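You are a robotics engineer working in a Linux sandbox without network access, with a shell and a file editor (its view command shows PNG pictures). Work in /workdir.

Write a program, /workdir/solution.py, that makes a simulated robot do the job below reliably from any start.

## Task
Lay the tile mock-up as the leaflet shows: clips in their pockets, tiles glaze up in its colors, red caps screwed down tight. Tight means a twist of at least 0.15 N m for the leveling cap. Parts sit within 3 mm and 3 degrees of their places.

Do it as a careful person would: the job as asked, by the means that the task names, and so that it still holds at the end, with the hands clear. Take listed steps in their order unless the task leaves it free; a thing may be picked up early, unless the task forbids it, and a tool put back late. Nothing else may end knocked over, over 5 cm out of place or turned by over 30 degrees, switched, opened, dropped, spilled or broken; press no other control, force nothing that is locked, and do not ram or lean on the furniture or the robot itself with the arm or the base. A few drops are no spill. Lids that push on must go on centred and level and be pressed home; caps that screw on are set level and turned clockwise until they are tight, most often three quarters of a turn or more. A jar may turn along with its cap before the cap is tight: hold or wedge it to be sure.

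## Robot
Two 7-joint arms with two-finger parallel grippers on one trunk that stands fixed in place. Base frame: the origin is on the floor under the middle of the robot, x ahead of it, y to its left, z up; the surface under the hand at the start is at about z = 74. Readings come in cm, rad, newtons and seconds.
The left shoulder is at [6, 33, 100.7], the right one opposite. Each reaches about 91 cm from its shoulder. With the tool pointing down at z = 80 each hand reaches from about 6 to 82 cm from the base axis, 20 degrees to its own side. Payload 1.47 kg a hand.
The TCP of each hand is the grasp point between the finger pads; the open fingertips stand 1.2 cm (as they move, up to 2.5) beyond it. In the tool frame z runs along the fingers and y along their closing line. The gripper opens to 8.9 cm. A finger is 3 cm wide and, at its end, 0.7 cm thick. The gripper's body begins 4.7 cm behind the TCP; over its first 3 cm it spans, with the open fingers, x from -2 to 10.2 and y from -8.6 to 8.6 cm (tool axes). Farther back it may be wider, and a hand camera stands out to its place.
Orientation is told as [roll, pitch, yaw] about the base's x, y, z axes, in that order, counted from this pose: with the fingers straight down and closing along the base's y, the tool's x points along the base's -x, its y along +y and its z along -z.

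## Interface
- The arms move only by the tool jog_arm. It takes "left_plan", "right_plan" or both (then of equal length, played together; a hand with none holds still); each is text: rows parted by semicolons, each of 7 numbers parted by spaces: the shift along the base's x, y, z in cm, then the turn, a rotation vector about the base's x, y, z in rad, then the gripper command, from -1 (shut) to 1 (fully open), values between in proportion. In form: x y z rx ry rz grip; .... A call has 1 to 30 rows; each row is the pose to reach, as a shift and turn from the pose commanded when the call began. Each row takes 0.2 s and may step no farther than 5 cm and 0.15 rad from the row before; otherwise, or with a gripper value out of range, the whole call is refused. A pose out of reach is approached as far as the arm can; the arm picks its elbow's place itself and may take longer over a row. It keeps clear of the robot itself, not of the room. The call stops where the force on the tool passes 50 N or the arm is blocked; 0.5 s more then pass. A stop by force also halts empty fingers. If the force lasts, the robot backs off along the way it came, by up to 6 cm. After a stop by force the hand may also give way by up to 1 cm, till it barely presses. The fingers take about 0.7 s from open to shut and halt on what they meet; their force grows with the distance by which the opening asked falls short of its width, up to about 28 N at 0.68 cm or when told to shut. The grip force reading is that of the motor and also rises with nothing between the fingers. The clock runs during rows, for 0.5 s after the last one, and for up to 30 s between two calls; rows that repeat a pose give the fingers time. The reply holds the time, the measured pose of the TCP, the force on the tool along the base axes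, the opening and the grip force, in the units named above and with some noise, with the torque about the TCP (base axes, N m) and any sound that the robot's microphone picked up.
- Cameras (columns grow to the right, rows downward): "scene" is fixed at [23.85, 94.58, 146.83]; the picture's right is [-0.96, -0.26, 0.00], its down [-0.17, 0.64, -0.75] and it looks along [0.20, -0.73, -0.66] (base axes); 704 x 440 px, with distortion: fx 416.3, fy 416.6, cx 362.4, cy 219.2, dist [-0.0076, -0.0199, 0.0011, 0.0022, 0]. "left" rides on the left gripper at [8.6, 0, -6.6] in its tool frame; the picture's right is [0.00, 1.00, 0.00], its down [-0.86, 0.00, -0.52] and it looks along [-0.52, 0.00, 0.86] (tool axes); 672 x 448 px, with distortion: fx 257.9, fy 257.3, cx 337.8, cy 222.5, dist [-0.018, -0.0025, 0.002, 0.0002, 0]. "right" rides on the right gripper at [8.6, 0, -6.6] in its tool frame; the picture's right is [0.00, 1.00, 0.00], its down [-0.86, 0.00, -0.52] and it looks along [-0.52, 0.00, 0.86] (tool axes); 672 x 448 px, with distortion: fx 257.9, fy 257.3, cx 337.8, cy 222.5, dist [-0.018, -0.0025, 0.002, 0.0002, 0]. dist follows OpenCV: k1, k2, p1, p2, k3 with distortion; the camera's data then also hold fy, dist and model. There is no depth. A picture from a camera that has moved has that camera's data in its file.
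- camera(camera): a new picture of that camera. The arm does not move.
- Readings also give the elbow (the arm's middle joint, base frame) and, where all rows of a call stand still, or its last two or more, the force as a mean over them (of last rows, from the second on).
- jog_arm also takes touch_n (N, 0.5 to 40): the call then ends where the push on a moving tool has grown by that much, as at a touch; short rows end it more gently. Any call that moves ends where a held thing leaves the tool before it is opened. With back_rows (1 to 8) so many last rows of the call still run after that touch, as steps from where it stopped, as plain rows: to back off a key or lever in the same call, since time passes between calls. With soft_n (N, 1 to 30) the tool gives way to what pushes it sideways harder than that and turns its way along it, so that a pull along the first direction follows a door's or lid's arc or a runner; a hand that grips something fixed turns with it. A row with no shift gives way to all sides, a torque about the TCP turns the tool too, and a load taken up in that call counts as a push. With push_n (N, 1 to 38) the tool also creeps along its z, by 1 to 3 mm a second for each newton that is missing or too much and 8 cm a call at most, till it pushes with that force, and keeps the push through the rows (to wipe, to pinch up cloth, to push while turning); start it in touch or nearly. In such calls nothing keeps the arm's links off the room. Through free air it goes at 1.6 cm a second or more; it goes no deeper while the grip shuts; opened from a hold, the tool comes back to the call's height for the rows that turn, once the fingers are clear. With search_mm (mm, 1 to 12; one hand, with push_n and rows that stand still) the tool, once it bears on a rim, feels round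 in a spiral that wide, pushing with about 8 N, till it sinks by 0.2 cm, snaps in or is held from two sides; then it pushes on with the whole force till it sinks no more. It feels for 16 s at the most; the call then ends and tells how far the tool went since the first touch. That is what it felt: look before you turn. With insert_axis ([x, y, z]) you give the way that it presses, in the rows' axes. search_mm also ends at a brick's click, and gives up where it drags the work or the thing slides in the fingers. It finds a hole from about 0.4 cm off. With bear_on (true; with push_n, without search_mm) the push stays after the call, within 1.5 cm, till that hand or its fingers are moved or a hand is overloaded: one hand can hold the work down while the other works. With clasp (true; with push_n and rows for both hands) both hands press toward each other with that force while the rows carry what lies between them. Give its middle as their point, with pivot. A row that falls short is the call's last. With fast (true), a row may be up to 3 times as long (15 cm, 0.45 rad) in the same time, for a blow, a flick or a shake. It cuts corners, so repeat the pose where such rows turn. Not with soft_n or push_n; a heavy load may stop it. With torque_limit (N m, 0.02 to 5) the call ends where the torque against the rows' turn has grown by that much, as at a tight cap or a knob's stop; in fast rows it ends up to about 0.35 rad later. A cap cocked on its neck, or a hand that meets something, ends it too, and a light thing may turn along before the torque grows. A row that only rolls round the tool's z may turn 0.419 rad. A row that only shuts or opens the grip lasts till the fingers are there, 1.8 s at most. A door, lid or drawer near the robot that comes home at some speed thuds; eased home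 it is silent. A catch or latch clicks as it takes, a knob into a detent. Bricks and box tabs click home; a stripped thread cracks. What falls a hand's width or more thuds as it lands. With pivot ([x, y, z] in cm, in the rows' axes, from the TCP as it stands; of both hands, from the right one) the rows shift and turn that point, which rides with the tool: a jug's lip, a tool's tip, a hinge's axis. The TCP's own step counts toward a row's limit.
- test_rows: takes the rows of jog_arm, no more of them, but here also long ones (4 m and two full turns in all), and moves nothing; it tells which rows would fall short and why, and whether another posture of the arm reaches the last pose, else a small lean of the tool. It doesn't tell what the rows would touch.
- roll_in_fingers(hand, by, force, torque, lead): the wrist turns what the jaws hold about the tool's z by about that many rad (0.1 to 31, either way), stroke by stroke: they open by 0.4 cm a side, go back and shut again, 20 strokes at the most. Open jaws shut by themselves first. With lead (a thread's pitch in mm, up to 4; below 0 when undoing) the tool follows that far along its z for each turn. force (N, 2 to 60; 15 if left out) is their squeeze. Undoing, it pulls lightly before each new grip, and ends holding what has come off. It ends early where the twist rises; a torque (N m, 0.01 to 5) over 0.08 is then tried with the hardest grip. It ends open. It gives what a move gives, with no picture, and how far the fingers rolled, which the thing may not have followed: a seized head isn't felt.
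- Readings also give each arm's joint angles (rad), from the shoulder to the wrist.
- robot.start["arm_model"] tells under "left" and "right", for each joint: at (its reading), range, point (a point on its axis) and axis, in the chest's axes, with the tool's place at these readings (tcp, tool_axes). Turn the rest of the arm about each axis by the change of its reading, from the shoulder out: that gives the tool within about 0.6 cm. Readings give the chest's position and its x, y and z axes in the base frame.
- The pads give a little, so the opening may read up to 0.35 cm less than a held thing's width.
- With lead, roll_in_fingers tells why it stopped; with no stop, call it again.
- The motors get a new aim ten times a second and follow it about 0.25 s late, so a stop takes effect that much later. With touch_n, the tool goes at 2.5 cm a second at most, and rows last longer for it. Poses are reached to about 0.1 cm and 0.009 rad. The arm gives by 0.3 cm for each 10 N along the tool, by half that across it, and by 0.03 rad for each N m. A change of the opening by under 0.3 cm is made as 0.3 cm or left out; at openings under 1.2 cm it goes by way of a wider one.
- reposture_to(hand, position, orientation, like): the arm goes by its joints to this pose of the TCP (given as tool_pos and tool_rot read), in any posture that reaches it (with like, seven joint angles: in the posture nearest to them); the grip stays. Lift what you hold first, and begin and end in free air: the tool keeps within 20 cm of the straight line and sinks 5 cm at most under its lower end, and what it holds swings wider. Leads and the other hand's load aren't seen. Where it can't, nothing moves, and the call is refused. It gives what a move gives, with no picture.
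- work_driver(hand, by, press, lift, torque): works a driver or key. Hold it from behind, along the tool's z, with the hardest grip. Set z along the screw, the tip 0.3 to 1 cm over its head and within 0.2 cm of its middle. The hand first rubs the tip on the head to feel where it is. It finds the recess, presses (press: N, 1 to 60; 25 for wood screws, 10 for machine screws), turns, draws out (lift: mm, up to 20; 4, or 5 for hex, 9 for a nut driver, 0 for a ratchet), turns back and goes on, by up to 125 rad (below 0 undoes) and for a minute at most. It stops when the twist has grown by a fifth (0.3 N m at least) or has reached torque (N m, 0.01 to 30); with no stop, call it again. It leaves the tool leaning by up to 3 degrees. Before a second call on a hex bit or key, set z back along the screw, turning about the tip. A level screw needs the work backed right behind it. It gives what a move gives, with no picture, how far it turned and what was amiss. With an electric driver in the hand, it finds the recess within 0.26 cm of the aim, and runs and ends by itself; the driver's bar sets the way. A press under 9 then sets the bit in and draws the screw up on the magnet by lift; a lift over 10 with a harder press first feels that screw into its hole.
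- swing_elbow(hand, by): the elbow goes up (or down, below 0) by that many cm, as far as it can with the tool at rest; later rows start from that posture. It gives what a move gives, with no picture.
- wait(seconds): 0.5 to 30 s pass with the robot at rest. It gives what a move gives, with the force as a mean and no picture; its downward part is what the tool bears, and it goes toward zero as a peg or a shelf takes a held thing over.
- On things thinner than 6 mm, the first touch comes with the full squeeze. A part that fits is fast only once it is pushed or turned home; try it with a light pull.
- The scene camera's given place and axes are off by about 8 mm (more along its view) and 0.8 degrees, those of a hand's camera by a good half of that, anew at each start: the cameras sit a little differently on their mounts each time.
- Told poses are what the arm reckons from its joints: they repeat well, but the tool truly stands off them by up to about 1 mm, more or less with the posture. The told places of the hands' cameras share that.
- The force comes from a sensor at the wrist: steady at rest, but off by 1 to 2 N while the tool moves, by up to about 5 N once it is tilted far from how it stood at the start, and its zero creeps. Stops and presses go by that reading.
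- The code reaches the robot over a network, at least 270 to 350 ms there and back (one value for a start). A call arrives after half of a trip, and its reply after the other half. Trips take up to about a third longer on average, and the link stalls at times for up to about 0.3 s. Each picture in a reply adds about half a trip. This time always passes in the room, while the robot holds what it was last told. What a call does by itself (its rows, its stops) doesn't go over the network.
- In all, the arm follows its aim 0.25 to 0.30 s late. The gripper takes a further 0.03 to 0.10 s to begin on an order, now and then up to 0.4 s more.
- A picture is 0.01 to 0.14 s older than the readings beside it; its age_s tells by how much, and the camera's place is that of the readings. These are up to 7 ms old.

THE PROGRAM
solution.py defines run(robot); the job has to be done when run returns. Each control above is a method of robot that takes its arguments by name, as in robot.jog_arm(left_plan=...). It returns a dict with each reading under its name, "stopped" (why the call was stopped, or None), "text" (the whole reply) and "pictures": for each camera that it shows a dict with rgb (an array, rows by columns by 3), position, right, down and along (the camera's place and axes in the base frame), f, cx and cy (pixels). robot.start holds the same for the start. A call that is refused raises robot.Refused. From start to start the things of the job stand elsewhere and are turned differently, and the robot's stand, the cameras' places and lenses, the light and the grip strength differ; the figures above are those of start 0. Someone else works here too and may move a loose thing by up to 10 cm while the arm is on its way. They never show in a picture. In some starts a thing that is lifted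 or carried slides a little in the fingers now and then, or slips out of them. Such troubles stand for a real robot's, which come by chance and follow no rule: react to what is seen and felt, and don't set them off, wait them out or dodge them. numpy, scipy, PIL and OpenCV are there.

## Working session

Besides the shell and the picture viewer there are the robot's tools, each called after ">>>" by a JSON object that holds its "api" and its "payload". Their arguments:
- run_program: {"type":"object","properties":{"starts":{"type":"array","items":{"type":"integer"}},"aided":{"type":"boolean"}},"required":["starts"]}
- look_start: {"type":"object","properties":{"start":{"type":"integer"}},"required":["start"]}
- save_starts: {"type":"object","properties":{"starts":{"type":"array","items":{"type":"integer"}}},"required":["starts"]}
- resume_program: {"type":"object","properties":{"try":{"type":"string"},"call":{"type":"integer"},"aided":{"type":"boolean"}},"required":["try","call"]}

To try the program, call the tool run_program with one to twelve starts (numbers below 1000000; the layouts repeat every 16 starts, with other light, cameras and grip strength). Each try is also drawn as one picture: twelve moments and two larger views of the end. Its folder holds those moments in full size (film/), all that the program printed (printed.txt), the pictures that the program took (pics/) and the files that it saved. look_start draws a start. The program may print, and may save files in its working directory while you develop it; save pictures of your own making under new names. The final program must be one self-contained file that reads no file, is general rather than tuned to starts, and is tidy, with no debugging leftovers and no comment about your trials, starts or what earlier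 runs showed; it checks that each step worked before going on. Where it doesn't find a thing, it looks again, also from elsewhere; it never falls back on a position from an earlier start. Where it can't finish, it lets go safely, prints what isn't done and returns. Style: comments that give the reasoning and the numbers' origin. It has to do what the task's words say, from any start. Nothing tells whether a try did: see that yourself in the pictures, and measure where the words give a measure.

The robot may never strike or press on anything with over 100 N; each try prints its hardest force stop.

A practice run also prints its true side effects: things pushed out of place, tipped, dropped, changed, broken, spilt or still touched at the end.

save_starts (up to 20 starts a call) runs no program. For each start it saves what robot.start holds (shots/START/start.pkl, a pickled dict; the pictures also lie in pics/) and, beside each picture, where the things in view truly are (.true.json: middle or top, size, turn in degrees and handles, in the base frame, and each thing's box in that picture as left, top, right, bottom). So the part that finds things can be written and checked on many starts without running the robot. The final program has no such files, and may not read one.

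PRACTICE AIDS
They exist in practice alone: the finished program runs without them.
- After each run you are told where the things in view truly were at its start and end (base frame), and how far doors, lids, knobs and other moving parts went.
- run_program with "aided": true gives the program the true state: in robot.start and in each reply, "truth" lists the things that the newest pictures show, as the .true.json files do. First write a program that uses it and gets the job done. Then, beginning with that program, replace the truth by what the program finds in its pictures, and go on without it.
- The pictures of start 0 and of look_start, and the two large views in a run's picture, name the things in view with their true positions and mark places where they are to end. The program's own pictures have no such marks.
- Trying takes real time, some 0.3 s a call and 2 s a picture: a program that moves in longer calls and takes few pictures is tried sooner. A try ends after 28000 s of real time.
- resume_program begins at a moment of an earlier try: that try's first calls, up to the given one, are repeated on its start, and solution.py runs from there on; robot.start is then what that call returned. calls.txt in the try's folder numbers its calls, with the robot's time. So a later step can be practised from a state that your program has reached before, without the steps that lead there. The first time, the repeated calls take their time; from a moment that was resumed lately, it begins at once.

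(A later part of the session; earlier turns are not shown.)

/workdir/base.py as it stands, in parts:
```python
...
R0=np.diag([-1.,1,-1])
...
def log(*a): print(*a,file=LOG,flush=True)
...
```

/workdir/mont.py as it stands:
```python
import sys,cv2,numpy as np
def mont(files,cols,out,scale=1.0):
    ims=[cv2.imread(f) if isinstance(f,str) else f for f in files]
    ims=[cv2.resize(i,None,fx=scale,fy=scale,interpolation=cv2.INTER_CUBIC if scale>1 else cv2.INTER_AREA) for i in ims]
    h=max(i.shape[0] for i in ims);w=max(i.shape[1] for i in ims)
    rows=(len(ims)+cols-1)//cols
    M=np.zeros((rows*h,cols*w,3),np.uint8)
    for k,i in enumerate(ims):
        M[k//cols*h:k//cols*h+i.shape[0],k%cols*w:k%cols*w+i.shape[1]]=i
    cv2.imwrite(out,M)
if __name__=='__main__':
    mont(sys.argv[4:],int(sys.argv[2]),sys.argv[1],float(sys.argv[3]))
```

```bash
cd /workdir/runs/006_start0; sed -e 's/ F \[.*\] w [0-9.]* stop None t/ t/' -e 's/left go //' -e 's/ \[[^[]*\] [0-9.]* \[/ [/' log.txt | head -52 | cut -c1-170; grep 'TOUCH\|EXTRA' log.txt | cut -c1-300; tail -22 log.txt | grep -v '^right_\|chest' | cut -c1-200
```

```text
right go [ 40. -40. 104.] -> [39.98, -40.04, 104.06] [0.002, -0.002, 0.0] t 1.8 [1.112, -0.908, -0.881, 2.21, -0.654, 1.604, -2.698]
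[50. 14. 95.] -> [50.08, 14.01, 95.05] [0.0, 0.002, 0.0] t 3.4 [0.656, 0.054, -0.253, 2.03, 0.016, 1.061, -2.747]
Y steps
[50.   14.03 95.  ] -> [50.01, 13.99, 95.05] [0.0, 0.0, 0.0] t 4.5 [0.656, 0.051, -0.253, 2.033, 0.014, 1.059, -2.745]
[50.   14.06 95.  ] -> [50.0, 14.1, 95.02] [0.0, 0.0, 0.0] t 5.7 [0.656, 0.049, -0.253, 2.035, 0.014, 1.059, -2.745]
[50.   14.09 95.  ] -> [49.99, 14.08, 95.02] [0.0, 0.0, 0.0] t 6.9 [0.656, 0.049, -0.253, 2.035, 0.014, 1.059, -2.745]
[50.   14.12 95.  ] -> [49.99, 14.08, 95.02] [0.0, 0.0, 0.0] t 8.1 [0.656, 0.049, -0.253, 2.035, 0.014, 1.059, -2.745]
[50.   14.15 95.  ] -> [49.96, 14.2, 95.05] [0.0, 0.0, 0.0] t 9.2 [0.654, 0.047, -0.255, 2.039, 0.014, 1.058, -2.747]
[50.   14.18 95.  ] -> [49.96, 14.19, 95.05] [0.0, 0.0, 0.0] t 10.4 [0.654, 0.047, -0.255, 2.037, 0.014, 1.059, -2.747]
[50.   14.15 95.  ] -> [49.96, 14.19, 95.05] [0.0, 0.0, 0.0] t 11.5 [0.654, 0.047, -0.255, 2.039, 0.014, 1.059, -2.747]
[50.   14.12 95.  ] -> [49.96, 14.19, 95.05] [0.0, 0.0, 0.0] t 12.7 [0.654, 0.047, -0.255, 2.039, 0.014, 1.059, -2.747]
[50.   14.09 95.  ] -> [50.01, 14.06, 95.03] [0.0, 0.0, 0.0] t 13.8 [0.656, 0.049, -0.253, 2.035, 0.014, 1.059, -2.745]
[50.   14.06 95.  ] -> [50.01, 14.07, 95.03] [0.0, 0.0, 0.0] t 14.9 [0.656, 0.049, -0.253, 2.035, 0.014, 1.059, -2.745]
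[50.   14.03 95.  ] -> [50.01, 14.07, 95.03] [0.0, 0.0, 0.0] t 16.0 [0.656, 0.049, -0.253, 2.035, 0.014, 1.059, -2.745]
[50. 14. 95.] -> [50.02, 13.98, 95.02] [0.0, 0.0, 0.0] t 17.2 [0.656, 0.051, -0.253, 2.033, 0.014, 1.059, -2.745]
yaw steps
[50. 14. 95.] -> [50.02, 13.99, 95.02] [0.0, 0.0, 0.0] t 18.3 [0.656, 0.051, -0.253, 2.033, 0.014, 1.059, -2.745]
[50. 14. 95.] -> [50.02, 13.99, 95.02] [0.0, 0.0, 0.0] t 19.4 [0.656, 0.051, -0.253, 2.033, 0.014, 1.059, -2.745]
[50. 14. 95.] -> [50.02, 13.99, 95.02] [0.0, 0.0, 0.0] t 20.7 [0.656, 0.051, -0.253, 2.033, 0.014, 1.059, -2.745]
[50. 14. 95.] -> [50.02, 13.99, 95.02] [0.0, 0.0, 0.009] t 22.1 [0.656, 0.051, -0.253, 2.033, 0.014, 1.059, -2.737]
[50. 14. 95.] -> [50.02, 13.99, 95.02] [0.0, 0.0, 0.009] t 23.2 [0.656, 0.051, -0.253, 2.033, 0.014, 1.059, -2.737]
[50. 14. 95.] -> [50.02, 13.99, 95.02] [0.0, 0.0, 0.009] t 24.3 [0.656, 0.051, -0.253, 2.033, 0.014, 1.059, -2.737]
[50. 14. 95.] -> [50.02, 13.99, 95.02] [0.0, 0.0, 0.009] t 25.4 [0.656, 0.051, -0.253, 2.033, 0.014, 1.059, -2.737]
[50. 14. 95.] -> [50.02, 14.0, 95.02] [0.0, 0.0, 0.0] t 26.6 [0.656, 0.051, -0.251, 2.033, 0.014, 1.059, -2.745]
[50. 14. 95.] -> [50.02, 13.99, 95.02] [0.0, 0.0, 0.0] t 27.8 [0.656, 0.051, -0.251, 2.033, 0.014, 1.059, -2.745]
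[50. 14. 95.] -> [50.02, 13.99, 95.02] [0.0, 0.0, 0.0] t 28.9 [0.656, 0.051, -0.251, 2.033, 0.014, 1.059, -2.745]
same
[50. 14. 95.] -> [50.02, 14.0, 95.02] [0.0, 0.0, 0.0] t 30.2 [0.656, 0.051, -0.251, 2.033, 0.014, 1.059, -2.745]
[50. 14. 95.] -> [50.02, 13.99, 95.02] [0.0, 0.0, 0.0] t 31.9 [0.656, 0.051, -0.251, 2.033, 0.014, 1.059, -2.745]
[50. 14. 95.] -> [50.02, 14.0, 95.02] [0.0, 0.0, 0.0] t 34.2 [0.656, 0.051, -0.251, 2.033, 0.014, 1.059, -2.745]
z steps
[50.  14.  94.5] -> [50.04, 13.99, 94.48] [0.0, 0.0, 0.0] t 35.4 [0.654, 0.058, -0.251, 2.042, 0.016, 1.045, -2.745]
[50. 14. 94.] -> [50.05, 14.04, 93.98] [0.0, 0.0, 0.0] t 36.5 [0.653, 0.061, -0.251, 2.051, 0.017, 1.031, -2.749]
[50.  14.  93.5] -> [50.01, 13.99, 93.52] [0.0, 0.0, 0.0] t 37.7 [0.653, 0.066, -0.25, 2.059, 0.019, 1.018, -2.749]
[50. 14. 93.] -> [50.05, 13.99, 93.05] [0.0, 0.0, 0.0] t 38.8 [0.651, 0.072, -0.25, 2.066, 0.021, 1.004, -2.751]
[50.   14.   92.95] -> [50.03, 13.99, 93.02] [0.0, 0.0, 0.0] t 40.0 [0.651, 0.072, -0.25, 2.068, 0.021, 1.004, -2.751]
[50.  14.  92.9] -> [50.02, 14.01, 92.92] [0.0, 0.0, 0.0] t 41.1 [0.651, 0.073, -0.248, 2.07, 0.021, 1.002, -2.751]
[50.   14.   92.85] -> [50.02, 13.99, 92.86] [0.0, 0.0, 0.0] t 42.3 [0.651, 0.075, -0.248, 2.07, 0.021, 0.998, -2.751]
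[50.  14.  92.8] -> [50.02, 13.99, 92.84] [0.0, 0.0, 0.0] t 43.5 [0.651, 0.075, -0.248, 2.07, 0.021, 0.998, -2.751]
[50.  14.  93.3] -> [50.01, 14.01, 93.3] [0.0, 0.0, 0.0] t 44.6 [0.651, 0.068, -0.248, 2.063, 0.019, 1.011, -2.749]
[50.  14.  93.8] -> [50.01, 14.0, 93.84] [0.0, 0.0, 0.0] t 45.8 [0.649, 0.063, -0.246, 2.056, 0.017, 1.026, -2.747]
slow
[50.  14.  92.8] -> [50.01, 14.02, 92.86] [0.0, 0.0, 0.0] t 48.7 [0.648, 0.075, -0.246, 2.07, 0.021, 1.0, -2.751]
[50.  14.  91.8] -> [50.04, 13.98, 91.84] [0.0, 0.0, 0.0] t 51.6 [0.646, 0.089, -0.244, 2.086, 0.026, 0.972, -2.754]
[50.  14.  92.8] -> [49.99, 14.0, 92.77] [0.0, 0.0, 0.0] t 54.6 [0.646, 0.073, -0.243, 2.073, 0.021, 0.997, -2.749]
[50.  14.  93.8] -> [49.96, 13.98, 93.82] [0.0, 0.0, 0.0] t 57.6 [0.644, 0.061, -0.241, 2.056, 0.017, 1.025, -2.747]
touchmode
[50.  14.  92.8] -> [49.99, 13.98, 92.79] [0.0, 0.0, 0.0] t 59.5 [0.642, 0.075, -0.239, 2.072, 0.021, 0.998, -2.749]
[50.  14.  91.8] -> [50.03, 13.98, 91.82] [0.0, 0.0, 0.0] t 61.4 [0.639, 0.087, -0.237, 2.086, 0.024, 0.97, -2.752]
[50.  14.  92.8] -> [49.98, 14.03, 92.8] [0.0, 0.0, 0.0] t 63.4 [0.639, 0.073, -0.236, 2.073, 0.021, 0.997, -2.749]
[50.  14.  93.8] -> [50.01, 14.01, 93.83] [0.0, 0.0, 0.0] t 65.3 [0.637, 0.063, -0.234, 2.054, 0.017, 1.025, -2.747]
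[60. 38. 84.] -> [59.98, 38.04, 84.04] [0.0, 0.0, 0.0] t 67.8 [-0.52, 0.431, 0.471, 1.908, -0.253, 0.86, -3.061]
EXTRA {'stopped in row 16 (left hand)': "the force on the tool changed by as much as was asked; the commanded pose now lies on the row's line, as far along as the tool got"}
TOUCH table w8.9 [67.98, 33.01, 75.23] [0.3, -0.1, 0.3] 8.89
EXTRA {'stopped in row 12 (left hand)': "the force on the tool changed by as much as was asked; the commanded pose now lies on the row's line, as far along as the tool got"}
TOUCH table w7.2 [67.98, 33.0, 75.82] [-0.1, 0.2, 0.2] 7.22
EXTRA {'stopped in row 8 (left hand)': "the force on the tool changed by as much as was asked; the commanded pose now lies on the row's line, as far along as the tool got"}
TOUCH table w5.0 [68.05, 33.04, 76.3] [0.4, -0.2, 0.2] 4.99
EXTRA {'stopped in row 7 (left hand)': "the force on the tool changed by as much as was asked; the commanded pose now lies on the row's line, as far along as the tool got"}
TOUCH table w3.0 [68.02, 32.95, 76.49] [0.2, -0.2, 0.2] 3.0
EXTRA {'stopped in row 8 (left hand)': "the force on the tool changed by as much as was asked; the commanded pose now lies on the row's line, as far along as the tool got"}
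TOUCH table w0.0 [68.03, 33.0, 76.44] [0.1, -0.3, 0.3] 0.0
EXTRA {'left hand out of reach, approached as far as the arm can': 'row 4 (row 4: joint 7 at its end (1 is at the shoulder); short by 0.6 cm and 0.07 rad)'}
EXTRA {'left hand out of reach, approached as far as the arm can': 'row 4 (row 4: joint 7 at its end (1 is at the shoulder); short by 0.6 cm and 0.07 rad)'}
left go [45.  7. 86.] -> [44.85, 7.02, 87.66] [0.002, 0.0, -1.389] F [0.5, -0.1, 0.4] w 0.0 stop None t 114.1 [0.02, 0.07, 0.0] 23.1 [-0.508, 1.866, 2.054, 2.066, -1.623, 2.129, -3.061]
left go [45.  7. 92.] -> [44.98, 7.02, 92.09] [-0.002, 0.005, 0.002] F [0.4, -0.1, 0.6] w 0.0 stop None t 117.0 [0.01, 0.07, 0.0] 22.6 [-0.536, 1.651, 2.039, 1.997, -1.438, 2.028, -1.667]
clock: 121.5
left_tool_pos: [59.97, 33.03, 90.01]
left_tool_rot: [-0.004, -0.3, 3.105]
left_force: [0.2, 0.1, 0.4]
left_moment: [-0.01, 0.0, 0.0]
left_width: 0.0
left_gripper_force: 23.0
left_joint angles: [-0.785, 1.414, 1.785, 1.358, -1.283, 2.063, 0.628]
left_elbow: [29.98, 49.69, 106.4]
```

```bash
cd /workdir
python3 - <<'E'
import cv2,numpy as np
from mont import mont
d='runs/004_start0/'
def crop(f,x0,y0,x1,y1,s): return cv2.resize(cv2.imread(f)[y0:y1,x0:x1],None,fx=s,fy=s,interpolation=cv2.INTER_CUBIC)
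def gam(i): return (255*(i/255.)**0.6).astype(np.uint8)
mont([gam(crop(d+'board2.png',340,140,500,260,5)),gam(crop(d+'tile.png',500,330,660,448,5)),gam(crop(d+'cap0.png',60,110,220,230,5)),crop(d+'cap0.png',270,150,430,270,5),crop(d+'cap0.png',512,180,672,300,5),crop(d+'clip0.png',390,240,550,360,5)],2,'v/a.png')
E
```

```text
(no output)
```

View /workdir/v/a.png

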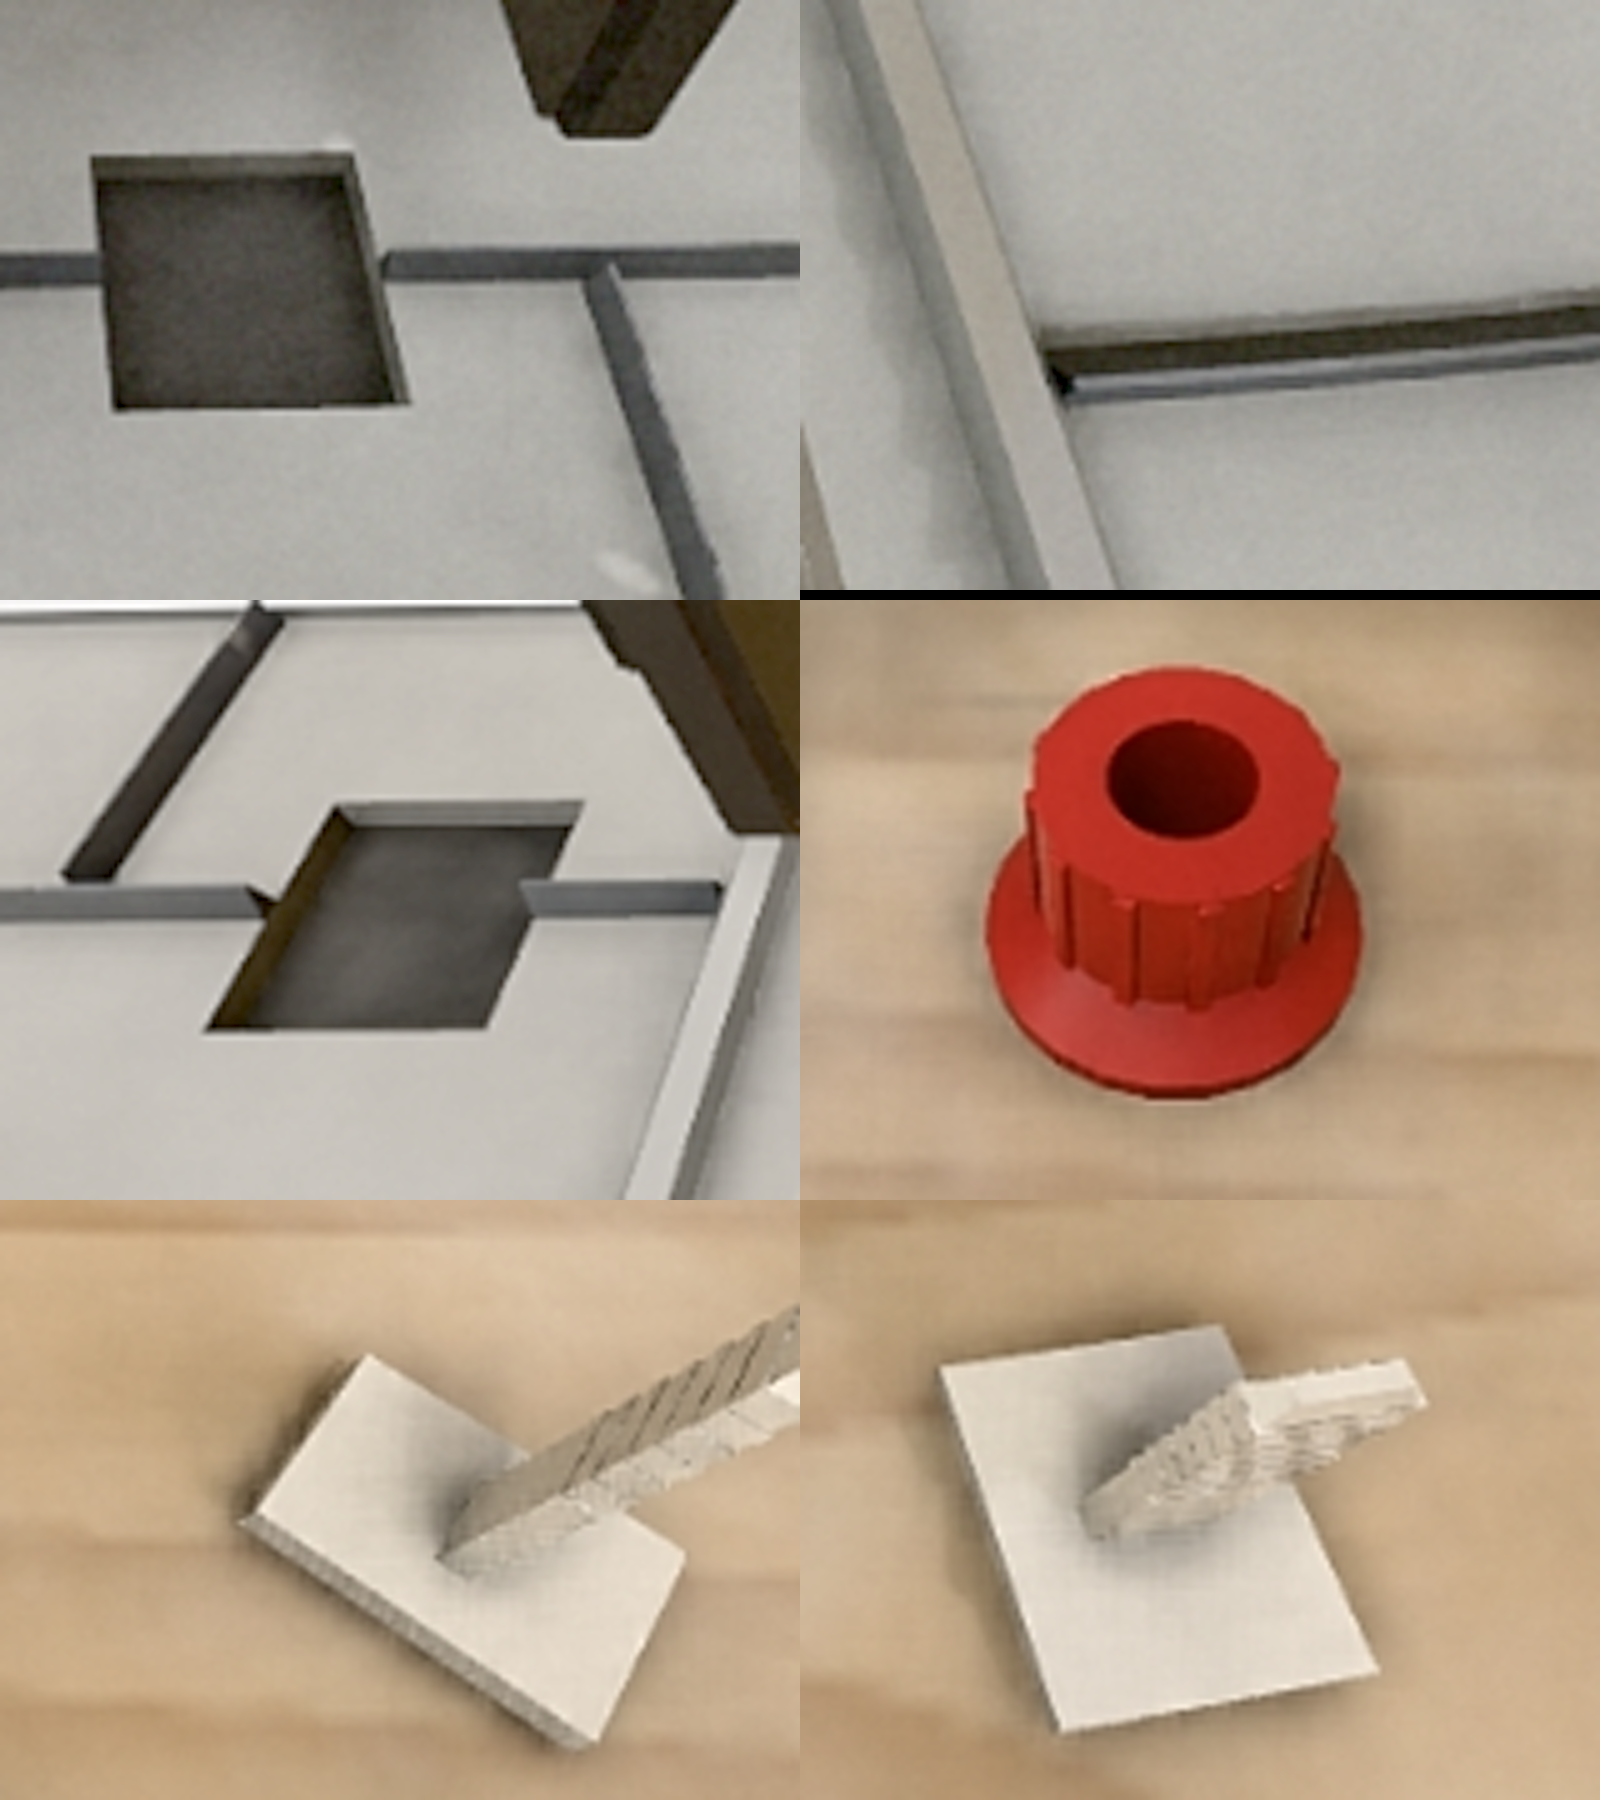

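```bash
cd /workdir; cat > geo.py <<'E'
import numpy as np, cv2, pickle, math
from scipy.spatial.transform import Rotation as Rot
from scipy.optimize import least_squares
def rv(w): return cv2.Rodrigues(np.asarray(w,float))[0]
def rz(a): c,s=math.cos(a),math.sin(a);return np.array([[c,-s,0],[s,c,0],[0,0,1.]])
class View:
    def __init__(s,pic,m=np.zeros(6)):
        s.pic=pic;s.rgb=pic['rgb'];s.R0=np.array([pic['right'],pic['down'],pic['along']],float).T;s.p0=np.array(pic['position'],float)
        s.f=np.array([pic['f'],pic['fy']]);s.c=np.array([pic['cx'],pic['cy']]);s.d=np.array(pic['dist'],float);s.mount(m)
        s.img=cv2.GaussianBlur(s.rgb.astype(np.float32),(0,0),0.6);s.gray=s.img.mean(2)
    def mount(s,m): s.R=s.R0@rv(m[3:]);s.p=s.p0+s.R0@m[:3]
    def project(s,P):
        q=(P-s.p)@s.R;z=np.maximum(q[...,2],1e-3);x=np.clip(q[...,0]/z,-2.2,2.2);y=np.clip(q[...,1]/z,-2.2,2.2)
        k1,k2,p1,p2,k3=s.d;r=x*x+y*y;g=1+r*(k1+r*(k2+r*k3))
        return np.stack([x*g+2*p1*x*y+p2*(r+2*x*x),y*g+p1*(r+2*y*y)+2*p2*x*y],-1)*s.f+s.c
    def rays(s,uv):
        K=np.array([[s.f[0],0,s.c[0]],[0,s.f[1],s.c[1]],[0,0,1]])
        n=cv2.undistortPoints(np.asarray(uv,float).reshape(-1,1,2),K,s.d).reshape(-1,2)
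        return np.c_[n,np.ones(len(n))]@s.R.T
    def on_plane(s,uv,z):
        r=s.rays(uv);return s.p+r*((z-s.p[2])/r[:,2])[:,None]
def samp(img,uv): return cv2.remap(img,uv[...,0].astype(np.float32),uv[...,1].astype(np.float32),cv2.INTER_LINEAR,borderMode=cv2.BORDER_CONSTANT,borderValue=0)
def load(f): return pickle.load(open(f,'rb'))
E
cat > fitgeo.py <<'E'
from geo import *
names='rw rh pw pl pu1 pu2 pv rowp cu zf bu bv0 bv1 lu lv0 lv1'.split()
g0=dict(rw=.17,rh=.3,pw=1.65,pl=1.85,pu1=3.9,pu2=11.7,pv=5.6,rowp=5.6,cu=7.8,zf=75.4,bu=17,bv0=-13.6,bv1=12.6,lu=7.6,lv0=-13.3,lv1=-11.8)
def edges(g,cam):
    # cam in board frame (z=0 floor). returns pts, outward dirs (bright side), kind
    P=[];N=[];K=[]
    def line(a,b,n,out,k):
        t=(np.arange(n)+.5)/n;a=np.array(a,float);b=np.array(b,float)
        p=a+np.outer(t,b-a);P.append(p);N.append(np.tile(out,(n,1)));K.extend([k]*n);return p
    def rib(a,b,n):
        d=np.subtract(b,a);d=d/np.linalg.norm(d);nn=np.array([-d[1],d[0],0])
        for sg in(1,-1):
            p=line(a,b,n,nn*sg,0)
            # apex shadow on floor as seen from the camera
            off=((p-cam)@nn*sg)*g['rh']/(cam[2]-g['rh'])
            ap=off>g['rw']
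            p[ap,2]+=g['rh'];p[~ap]+=nn*sg*g['rw']
    r=g['rowp'];c=g['cu']
    rib([-14.5,0,0],[-8.5,0,0],8);rib([-7,0,0],[-.8,0,0],8);rib([.8,0,0],[7,0,0],8);rib([8.5,0,0],[14.5,0,0],8)
    for s in(1,-1):
        rib([-14.5*s,r*s,0],[-8.5*s,r*s,0],8);rib([.8*s,r*s,0],[7*s,r*s,0],8)
    for u,v in[(-c,8.4),(c,8.4),(0,2.8),(-c,-2.8),(c,-2.8),(0,-8.4)]: rib([u,v-1.9,0],[u,v+1.9,0],8)
    for u,v in[(-g['pu1'],g['pv']),(g['pu2'],g['pv']),(-g['pu2'],-g['pv']),(g['pu1'],-g['pv'])]:
        for s in(1,-1):
            line([u-1.3,v+s*g['pl'],0],[u+1.3,v+s*g['pl'],0],8,[0,s,0],1)
            for t in(1,-1): line([u+s*g['pw'],v+t*.8,0],[u+s*g['pw'],v+t*1.6,0],3,[s,0,0],1)
    line([-7,g['lv0'],0],[7,g['lv0'],0],14,[0,1,0],2);line([-7,g['lv1'],0],[7,g['lv1'],0],14,[0,-1,0],2)
    for s in(1,-1):
        line([s*g['lu'],-13,0],[s*g['lu'],-12.1,0],4,[-s,0,0],2)
    return np.vstack(P),np.vstack(N),np.array(K)
def world(g,b,v):
    R=rz(b[2]);t=np.array([b[0],b[1],g['zf']]);P,N,K=edges(g,(v.p-t)@R);return P@R.T+t,N@R.T,K
def meas(v,P,N,rng):
    uv=v.project(P);T=np.cross(N,[0,0,1]);t=v.project(P+.02*T)-uv;t/=np.linalg.norm(t,axis=1)[:,None]+1e-9
    n=np.c_[-t[:,1],t[:,0]];n*=np.sign(((v.project(P+.02*N)-uv)*n).sum(1))[:,None]
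    s=np.arange(-rng-1,rng+1.01,.25)
    pr=sum(samp(v.gray,uv[:,None]+n[:,None]*s[None,:,None]+t[:,None]*k) for k in(-1,0,1))/3
    gr=pr[:,4:]-pr[:,:-4];ss=s[2:-2];i=np.clip(gr.argmax(1),1,len(ss)-2);a=np.arange(len(i))
    y0,y1,y2=gr[a,i-1],gr[a,i],gr[a,i+1];d=ss[i]+.25*np.clip(.5*(y0-y2)/(y0-2*y1+y2-1e-9),-1,1)
    ok=(y1>8)&(uv>rng+3).all(1)&(uv<[672-rng-3,448-rng-3]).all(1)&(pr.max(1)>70)
    return uv+n*d[:,None],n,ok
if __name__=='__main__':
    V=[View(load(f'runs/005_start0/cal{i}.pkl')) for i in range(15)]+[View(load(f'runs/004_start0/board{i}.pkl')) for i in range(3)]
    grp=[0]*5+[1]*10+[0]*3
    B=np.array([[45.2,6.7,math.radians(-89)],[50.9,6.0,math.radians(-89)]]);m=np.zeros(6);g=dict(g0)
    def run(free,rng):
        global B,m,g
        for v in V:v.mount(m)
        M=[meas(v,*world(g,B[k],v)[:2],rng) for v,k in zip(V,grp)]
        def res(x):
            gg=dict(g);gg.update(zip(free,x[12:]));out=[]
            for v,k,(q,n,ok) in zip(V,grp,M):
                v.mount(x[6:12]);out.append((((v.project(world(gg,x[3*k:3*k+3],v)[0])-q)*n).sum(1))[ok])
            return np.concatenate(out+[x[6:9]*2,x[9:12]*50])
        r=least_squares(res,np.r_[B.ravel(),m,[g[k] for k in free]],loss='cauchy',f_scale=max(rng/5,.5),max_nfev=12,x_scale='jac')
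        B=r.x[:6].reshape(2,3);m=r.x[6:12];g.update(zip(free,r.x[12:]))
        print(rng,len(r.fun),np.median(abs(r.fun)).round(3),B.round(3).tolist(),m.round(4),{k:round(g[k],3) for k in free})
    for rng in(20,14,10,6): run([],rng)
    F='pw pl pu1 pu2 pv lu lv0 lv1 zf'.split()
    for rng in(12,8,5):run(F,rng)
    for rng in(4,3,2):run(F+['rw','rh','rowp','cu'],rng)
    pickle.dump((g,B,m),open('g.pkl','wb'))
    from mont import mont
    ims=[]
    for j in (0,4,13,17):
        v=V[j];v.mount(m);im=cv2.resize(v.rgb[...,::-1].copy(),None,fx=1.5,fy=1.5)
        for p in v.project(world(g,B[grp[j]],v)[0]): cv2.circle(im,tuple(((p+.5)*1.5*4).astype(int)),5,(0,0,255),-1,shift=2)
        ims.append(im)
    mont(ims,2,'v/a.png')
E
time python3 fitgeo.py
```

```text
20 5580 0.723 [[45.333, 6.67, -1.558], [51.097, 5.973, -1.557]] [-0.235   0.2775  0.9566  0.0094 -0.0083  0.0064] {}
14 5571 0.629 [[45.324, 6.668, -1.556], [51.08, 5.98, -1.556]] [-0.2556  0.2489  0.9817  0.0084 -0.0078  0.0056] {}
10 5581 0.602 [[45.317, 6.669, -1.556], [51.068, 5.981, -1.556]] [-0.2534  0.2311  0.9961  0.0077 -0.008   0.0053] {}
6 5584 0.575 [[45.307, 6.672, -1.555], [51.057, 5.982, -1.555]] [-0.2569  0.2107  1.0094  0.007  -0.0079  0.005 ] {}
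12 5570 0.344 [[45.314, 6.668, -1.556], [51.053, 5.982, -1.556]] [-0.2446  0.1491  1.1233  0.0064 -0.0085  0.0056] {'pw': np.float64(1.554), 'pl': np.float64(1.751), 'pu1': np.float64(3.905), 'pu2': np.float64(11.633), 'pv': np.float64(5.523), 'lu': np.float64(7.53), 'lv0': np.float64(-13.433), 'lv1': np.float64(-11.836), 'zf': np.float64(75.297)}
8 5582 0.319 [[45.309, 6.669, -1.556], [51.051, 5.982, -1.556]] [-0.2434  0.1401  1.1243  0.0062 -0.0085  0.0056] {'pw': np.float64(1.555), 'pl': np.float64(1.751), 'pu1': np.float64(3.906), 'pu2': np.float64(11.633), 'pv': np.float64(5.523), 'lu': np.float64(7.53), 'lv0': np.float64(-13.46), 'lv1': np.float64(-11.841), 'zf': np.float64(75.295)}
5 5578 0.295 [[45.301, 6.669, -1.556], [51.046, 5.983, -1.555]] [-0.2492  0.1274  1.129   0.0058 -0.0083  0.0054] {'pw': np.float64(1.554), 'pl': np.float64(1.751), 'pu1': np.float64(3.906), 'pu2': np.float64(11.632), 'pv': np.float64(5.52), 'lu': np.float64(7.528), 'lv0': np.float64(-13.46), 'lv1': np.float64(-11.845), 'zf': np.float64(75.293)}
4 5569 0.167 [[45.312, 6.667, -1.556], [51.005, 5.973, -1.556]] [-0.2502  0.1616  1.1541  0.0062 -0.0089  0.0053] {'pw': np.float64(1.549), 'pl': np.float64(1.745), 'pu1': np.float64(3.894), 'pu2': np.float64(11.593), 'pv': np.float64(5.498), 'lu': np.float64(7.51), 'lv0': np.float64(-13.401), 'lv1': np.float64(-11.79), 'zf': np.float64(75.34), 'rw': np.float64(0.166), 'rh': np.float64(0.401), 'rowp': np.float64(5.494), 'cu': np.float64(7.743)}
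3 5562 0.172 [[45.311, 6.668, -1.556], [51.006, 5.974, -1.556]] [-0.2506  0.1588  1.1554  0.0062 -0.0089  0.0052] {'pw': np.float64(1.549), 'pl': np.float64(1.746), 'pu1': np.float64(3.894), 'pu2': np.float64(11.594), 'pv': np.float64(5.499), 'lu': np.float64(7.511), 'lv0': np.float64(-13.402), 'lv1': np.float64(-11.791), 'zf': np.float64(75.337), 'rw': np.float64(0.167), 'rh': np.float64(0.399), 'rowp': np.float64(5.495), 'cu': np.float64(7.743)}
2 5537 0.17 [[45.311, 6.668, -1.556], [51.005, 5.974, -1.556]] [-0.2529  0.1585  1.1553  0.0062 -0.0088  0.0051] {'pw': np.float64(1.549), 'pl': np.float64(1.746), 'pu1': np.float64(3.894), 'pu2': np.float64(11.594), 'pv': np.float64(5.499), 'lu': np.float64(7.511), 'lv0': np.float64(-13.402), 'lv1': np.float64(-11.79), 'zf': np.float64(75.337), 'rw': np.float64(0.168), 'rh': np.float64(0.399), 'rowp': np.float64(5.496), 'cu': np.float64(7.743)}
real	0m25.910s
user	0m30.624s
sys	0m0.267s
```

```bash
cd /workdir
cat > colstat.py <<'E'
from geo import *
import json,sys,glob
import matplotlib; matplotlib.use('Agg'); import matplotlib.pyplot as plt
fig,ax=plt.subplots(1,2,figsize=(16,8))
for d in sorted(glob.glob('shots/*')):
    s=load(d+'/start.pkl');T=json.load(open(d+'/pics/000_scene.true.json'))['things']
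    for c in('left','right'):
        v=View(s['pictures'][c]);b=T[0]
        g=np.stack(np.meshgrid(np.arange(-12,12),np.arange(-35,40)),-1).reshape(-1,2)+b['centre'][:2]
        uv=v.project(np.c_[g,np.full(len(g),74)]);k=(uv>0).all(1)&(uv<[670,270]).all(1)&(abs(g[:,1]-b['centre'][1])>19)
        col=samp(v.img,uv[k][None])[0];wood=np.median(col,0)
        def pt(P,colr,mk='.'):
            uv=v.project(np.array(P,float))
            if (uv>3).all() and (uv<[668,280]).all():
                x=samp(v.img,uv[None,None])[0,0]+4;l=np.log(x/wood)
                ax[0].plot(l[0]-l[1],l[2]-l[1],mk,color=colr);ax[1].plot(l[2]-l[0],l[1],mk,color=colr)
        for i,t in enumerate(T[1:11]): pt(np.add(t['centre'],[0,0,.5]),'C%d'%i)
        for t in T[11:]:
            R=rz(math.radians(t['yaw']))
            for sg in(1,-1):
                if 'clip' in t['name']: pt(np.r_[t['centre'][:2],74.3]+R@[0,sg,0],'k','x')
                else: pt(np.r_[t['centre'][:2],75.5]+R@[0,sg,0],'r','+')
        pt(np.r_[b['centre'][:2],75.4]+rz(math.radians(b['yaw']))@[3,3.3,0],'b','s')
        l=np.log((col[::15]+4)/wood);ax[0].plot(l[:,0]-l[:,1],l[:,2]-l[:,1],',',color='brown');ax[1].plot(l[:,2]-l[:,0],l[:,1],',',color='brown')
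for a in ax:a.grid()
plt.tight_layout();plt.savefig('v/a.png',dpi=90)
E
python3 -c "import matplotlib; print(matplotlib.__version__)"
```

```text
Traceback (most recent call last):
  File "<string>", line 1, in <module>
    import matplotlib; print(matplotlib.__version__)
    ^^^^^^^^^^^^^^^^^
ModuleNotFoundError: No module named 'matplotlib'
```

>>> {"api": "save_starts", "payload": {"starts": [16,17,18,19,20,21,22,23,24,25,26,27,28,29,30,31]}}

```text
shots/16: start.pkl, pics/000_scene.true.json, pics/000_right.true.json, pics/000_left.true.json
shots/17: start.pkl, pics/000_scene.true.json, pics/000_right.true.json, pics/000_left.true.json
shots/18: start.pkl, pics/000_scene.true.json, pics/000_right.true.json, pics/000_left.true.json
shots/19: start.pkl, pics/000_scene.true.json, pics/000_right.true.json, pics/000_left.true.json
shots/20: start.pkl, pics/000_scene.true.json, pics/000_right.true.json, pics/000_left.true.json
shots/21: start.pkl, pics/000_scene.true.json, pics/000_right.true.json, pics/000_left.true.json
shots/22: start.pkl, pics/000_scene.true.json, pics/000_right.true.json, pics/000_left.true.json
shots/23: start.pkl, pics/000_scene.true.json, pics/000_right.true.json, pics/000_left.true.json
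shots/24: start.pkl, pics/000_scene.true.json, pics/000_right.true.json, pics/000_left.true.json
shots/25: start.pkl, pics/000_scene.true.json, pics/000_right.true.json, pics/000_left.true.json
shots/26: start.pkl, pics/000_scene.true.json, pics/000_right.true.json, pics/000_left.true.json
shots/27: start.pkl, pics/000_scene.true.json, pics/000_right.true.json, pics/000_left.true.json
shots/28: start.pkl, pics/000_scene.true.json, pics/000_right.true.json, pics/000_left.true.json
shots/29: start.pkl, pics/000_scene.true.json, pics/000_right.true.json, pics/000_left.true.json
shots/30: start.pkl, pics/000_scene.true.json, pics/000_right.true.json, pics/000_left.true.json
shots/31: start.pkl, pics/000_scene.true.json, pics/000_right.true.json, pics/000_left.true.json
```

```bash
cd /workdir; cat > plot.py <<'E'
import cv2,numpy as np
COL={'C0':(0,200,220),'C1':(120,120,120),'C2':(0,110,255),'C3':(120,120,120),'C4':(130,130,0),'C5':(0,110,255),'C6':(130,130,0),'C7':(0,200,220),'C8':(130,130,0),'C9':(120,120,120),'k':(255,0,255),'r':(0,0,255),'b':(255,0,0),'brown':(30,70,120)}
class Ax:
    def __init__(s,x0,x1,y0,y1,n=800,st=.5):
        s.im=np.full((n,n,3),255,np.uint8);s.b=(x0,x1,y0,y1);s.n=n
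        for x in np.arange(np.ceil(x0/st)*st,x1,st): cv2.line(s.im,s.t(x,y0),s.t(x,y1),(220,220,220));cv2.putText(s.im,'%.1f'%x,s.t(x,y0+.02),0,.4,(0,0,0))
        for y in np.arange(np.ceil(y0/st)*st,y1,st): cv2.line(s.im,s.t(x0,y),s.t(x1,y),(220,220,220));cv2.putText(s.im,'%.1f'%y,s.t(x0,y),0,.4,(0,0,0))
    def t(s,x,y): x0,x1,y0,y1=s.b;return int((x-x0)/(x1-x0)*s.n),int((y1-y)/(y1-y0)*s.n)
    def plot(s,x,y,mk='.',color='k'):
        for a,b in zip(np.atleast_1d(x),np.atleast_1d(y)): cv2.circle(s.im,s.t(a,b),0 if mk==',' else 2,COL[color],-1)
E
sed -i -e 's/^import matplotlib.*/from plot import Ax/' -e 's/^fig,ax=.*/ax=[Ax(-2,2,-1.7,1.2),Ax(-2.2,2.2,-2,1)]/' -e '/a.grid/d' -e "s/^plt.tight.*/cv2.imwrite('v\/a.png',np.hstack([a.im for a in ax]))/" colstat.py; python3 colstat.py
python3 - <<'E'
import sys;sys.path.insert(0,'/workdir')
from geo import *
from mont import mont
import json
ims=[]
for i in list(range(16))+[17,20,28,30]:
    s=load(f'shots/{i}/start.pkl');v=View(s['pictures']['scene'])
    hsv=cv2.cvtColor(v.rgb,cv2.COLOR_RGB2HSV);teal=((abs(hsv[...,0].astype(int)-88)<14)&(hsv[...,1]>90)).astype(np.float32);red=((hsv[...,0]<6)&(hsv[...,1]>150)).astype(np.float32)
    sc=cv2.GaussianBlur(teal,(0,0),8)*cv2.GaussianBlur(red,(0,0),8);y,x=np.unravel_index(sc.argmax(),sc.shape)
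    r=int(v.f[0]/8);ims.append(cv2.resize(cv2.getRectSubPix(v.rgb[...,::-1].copy(),(2*r,int(1.5*r)),(float(x),float(y))),(380,285),interpolation=cv2.INTER_CUBIC))
mont(ims,5,'v/b.png')
E
```

```text
(no output)
```

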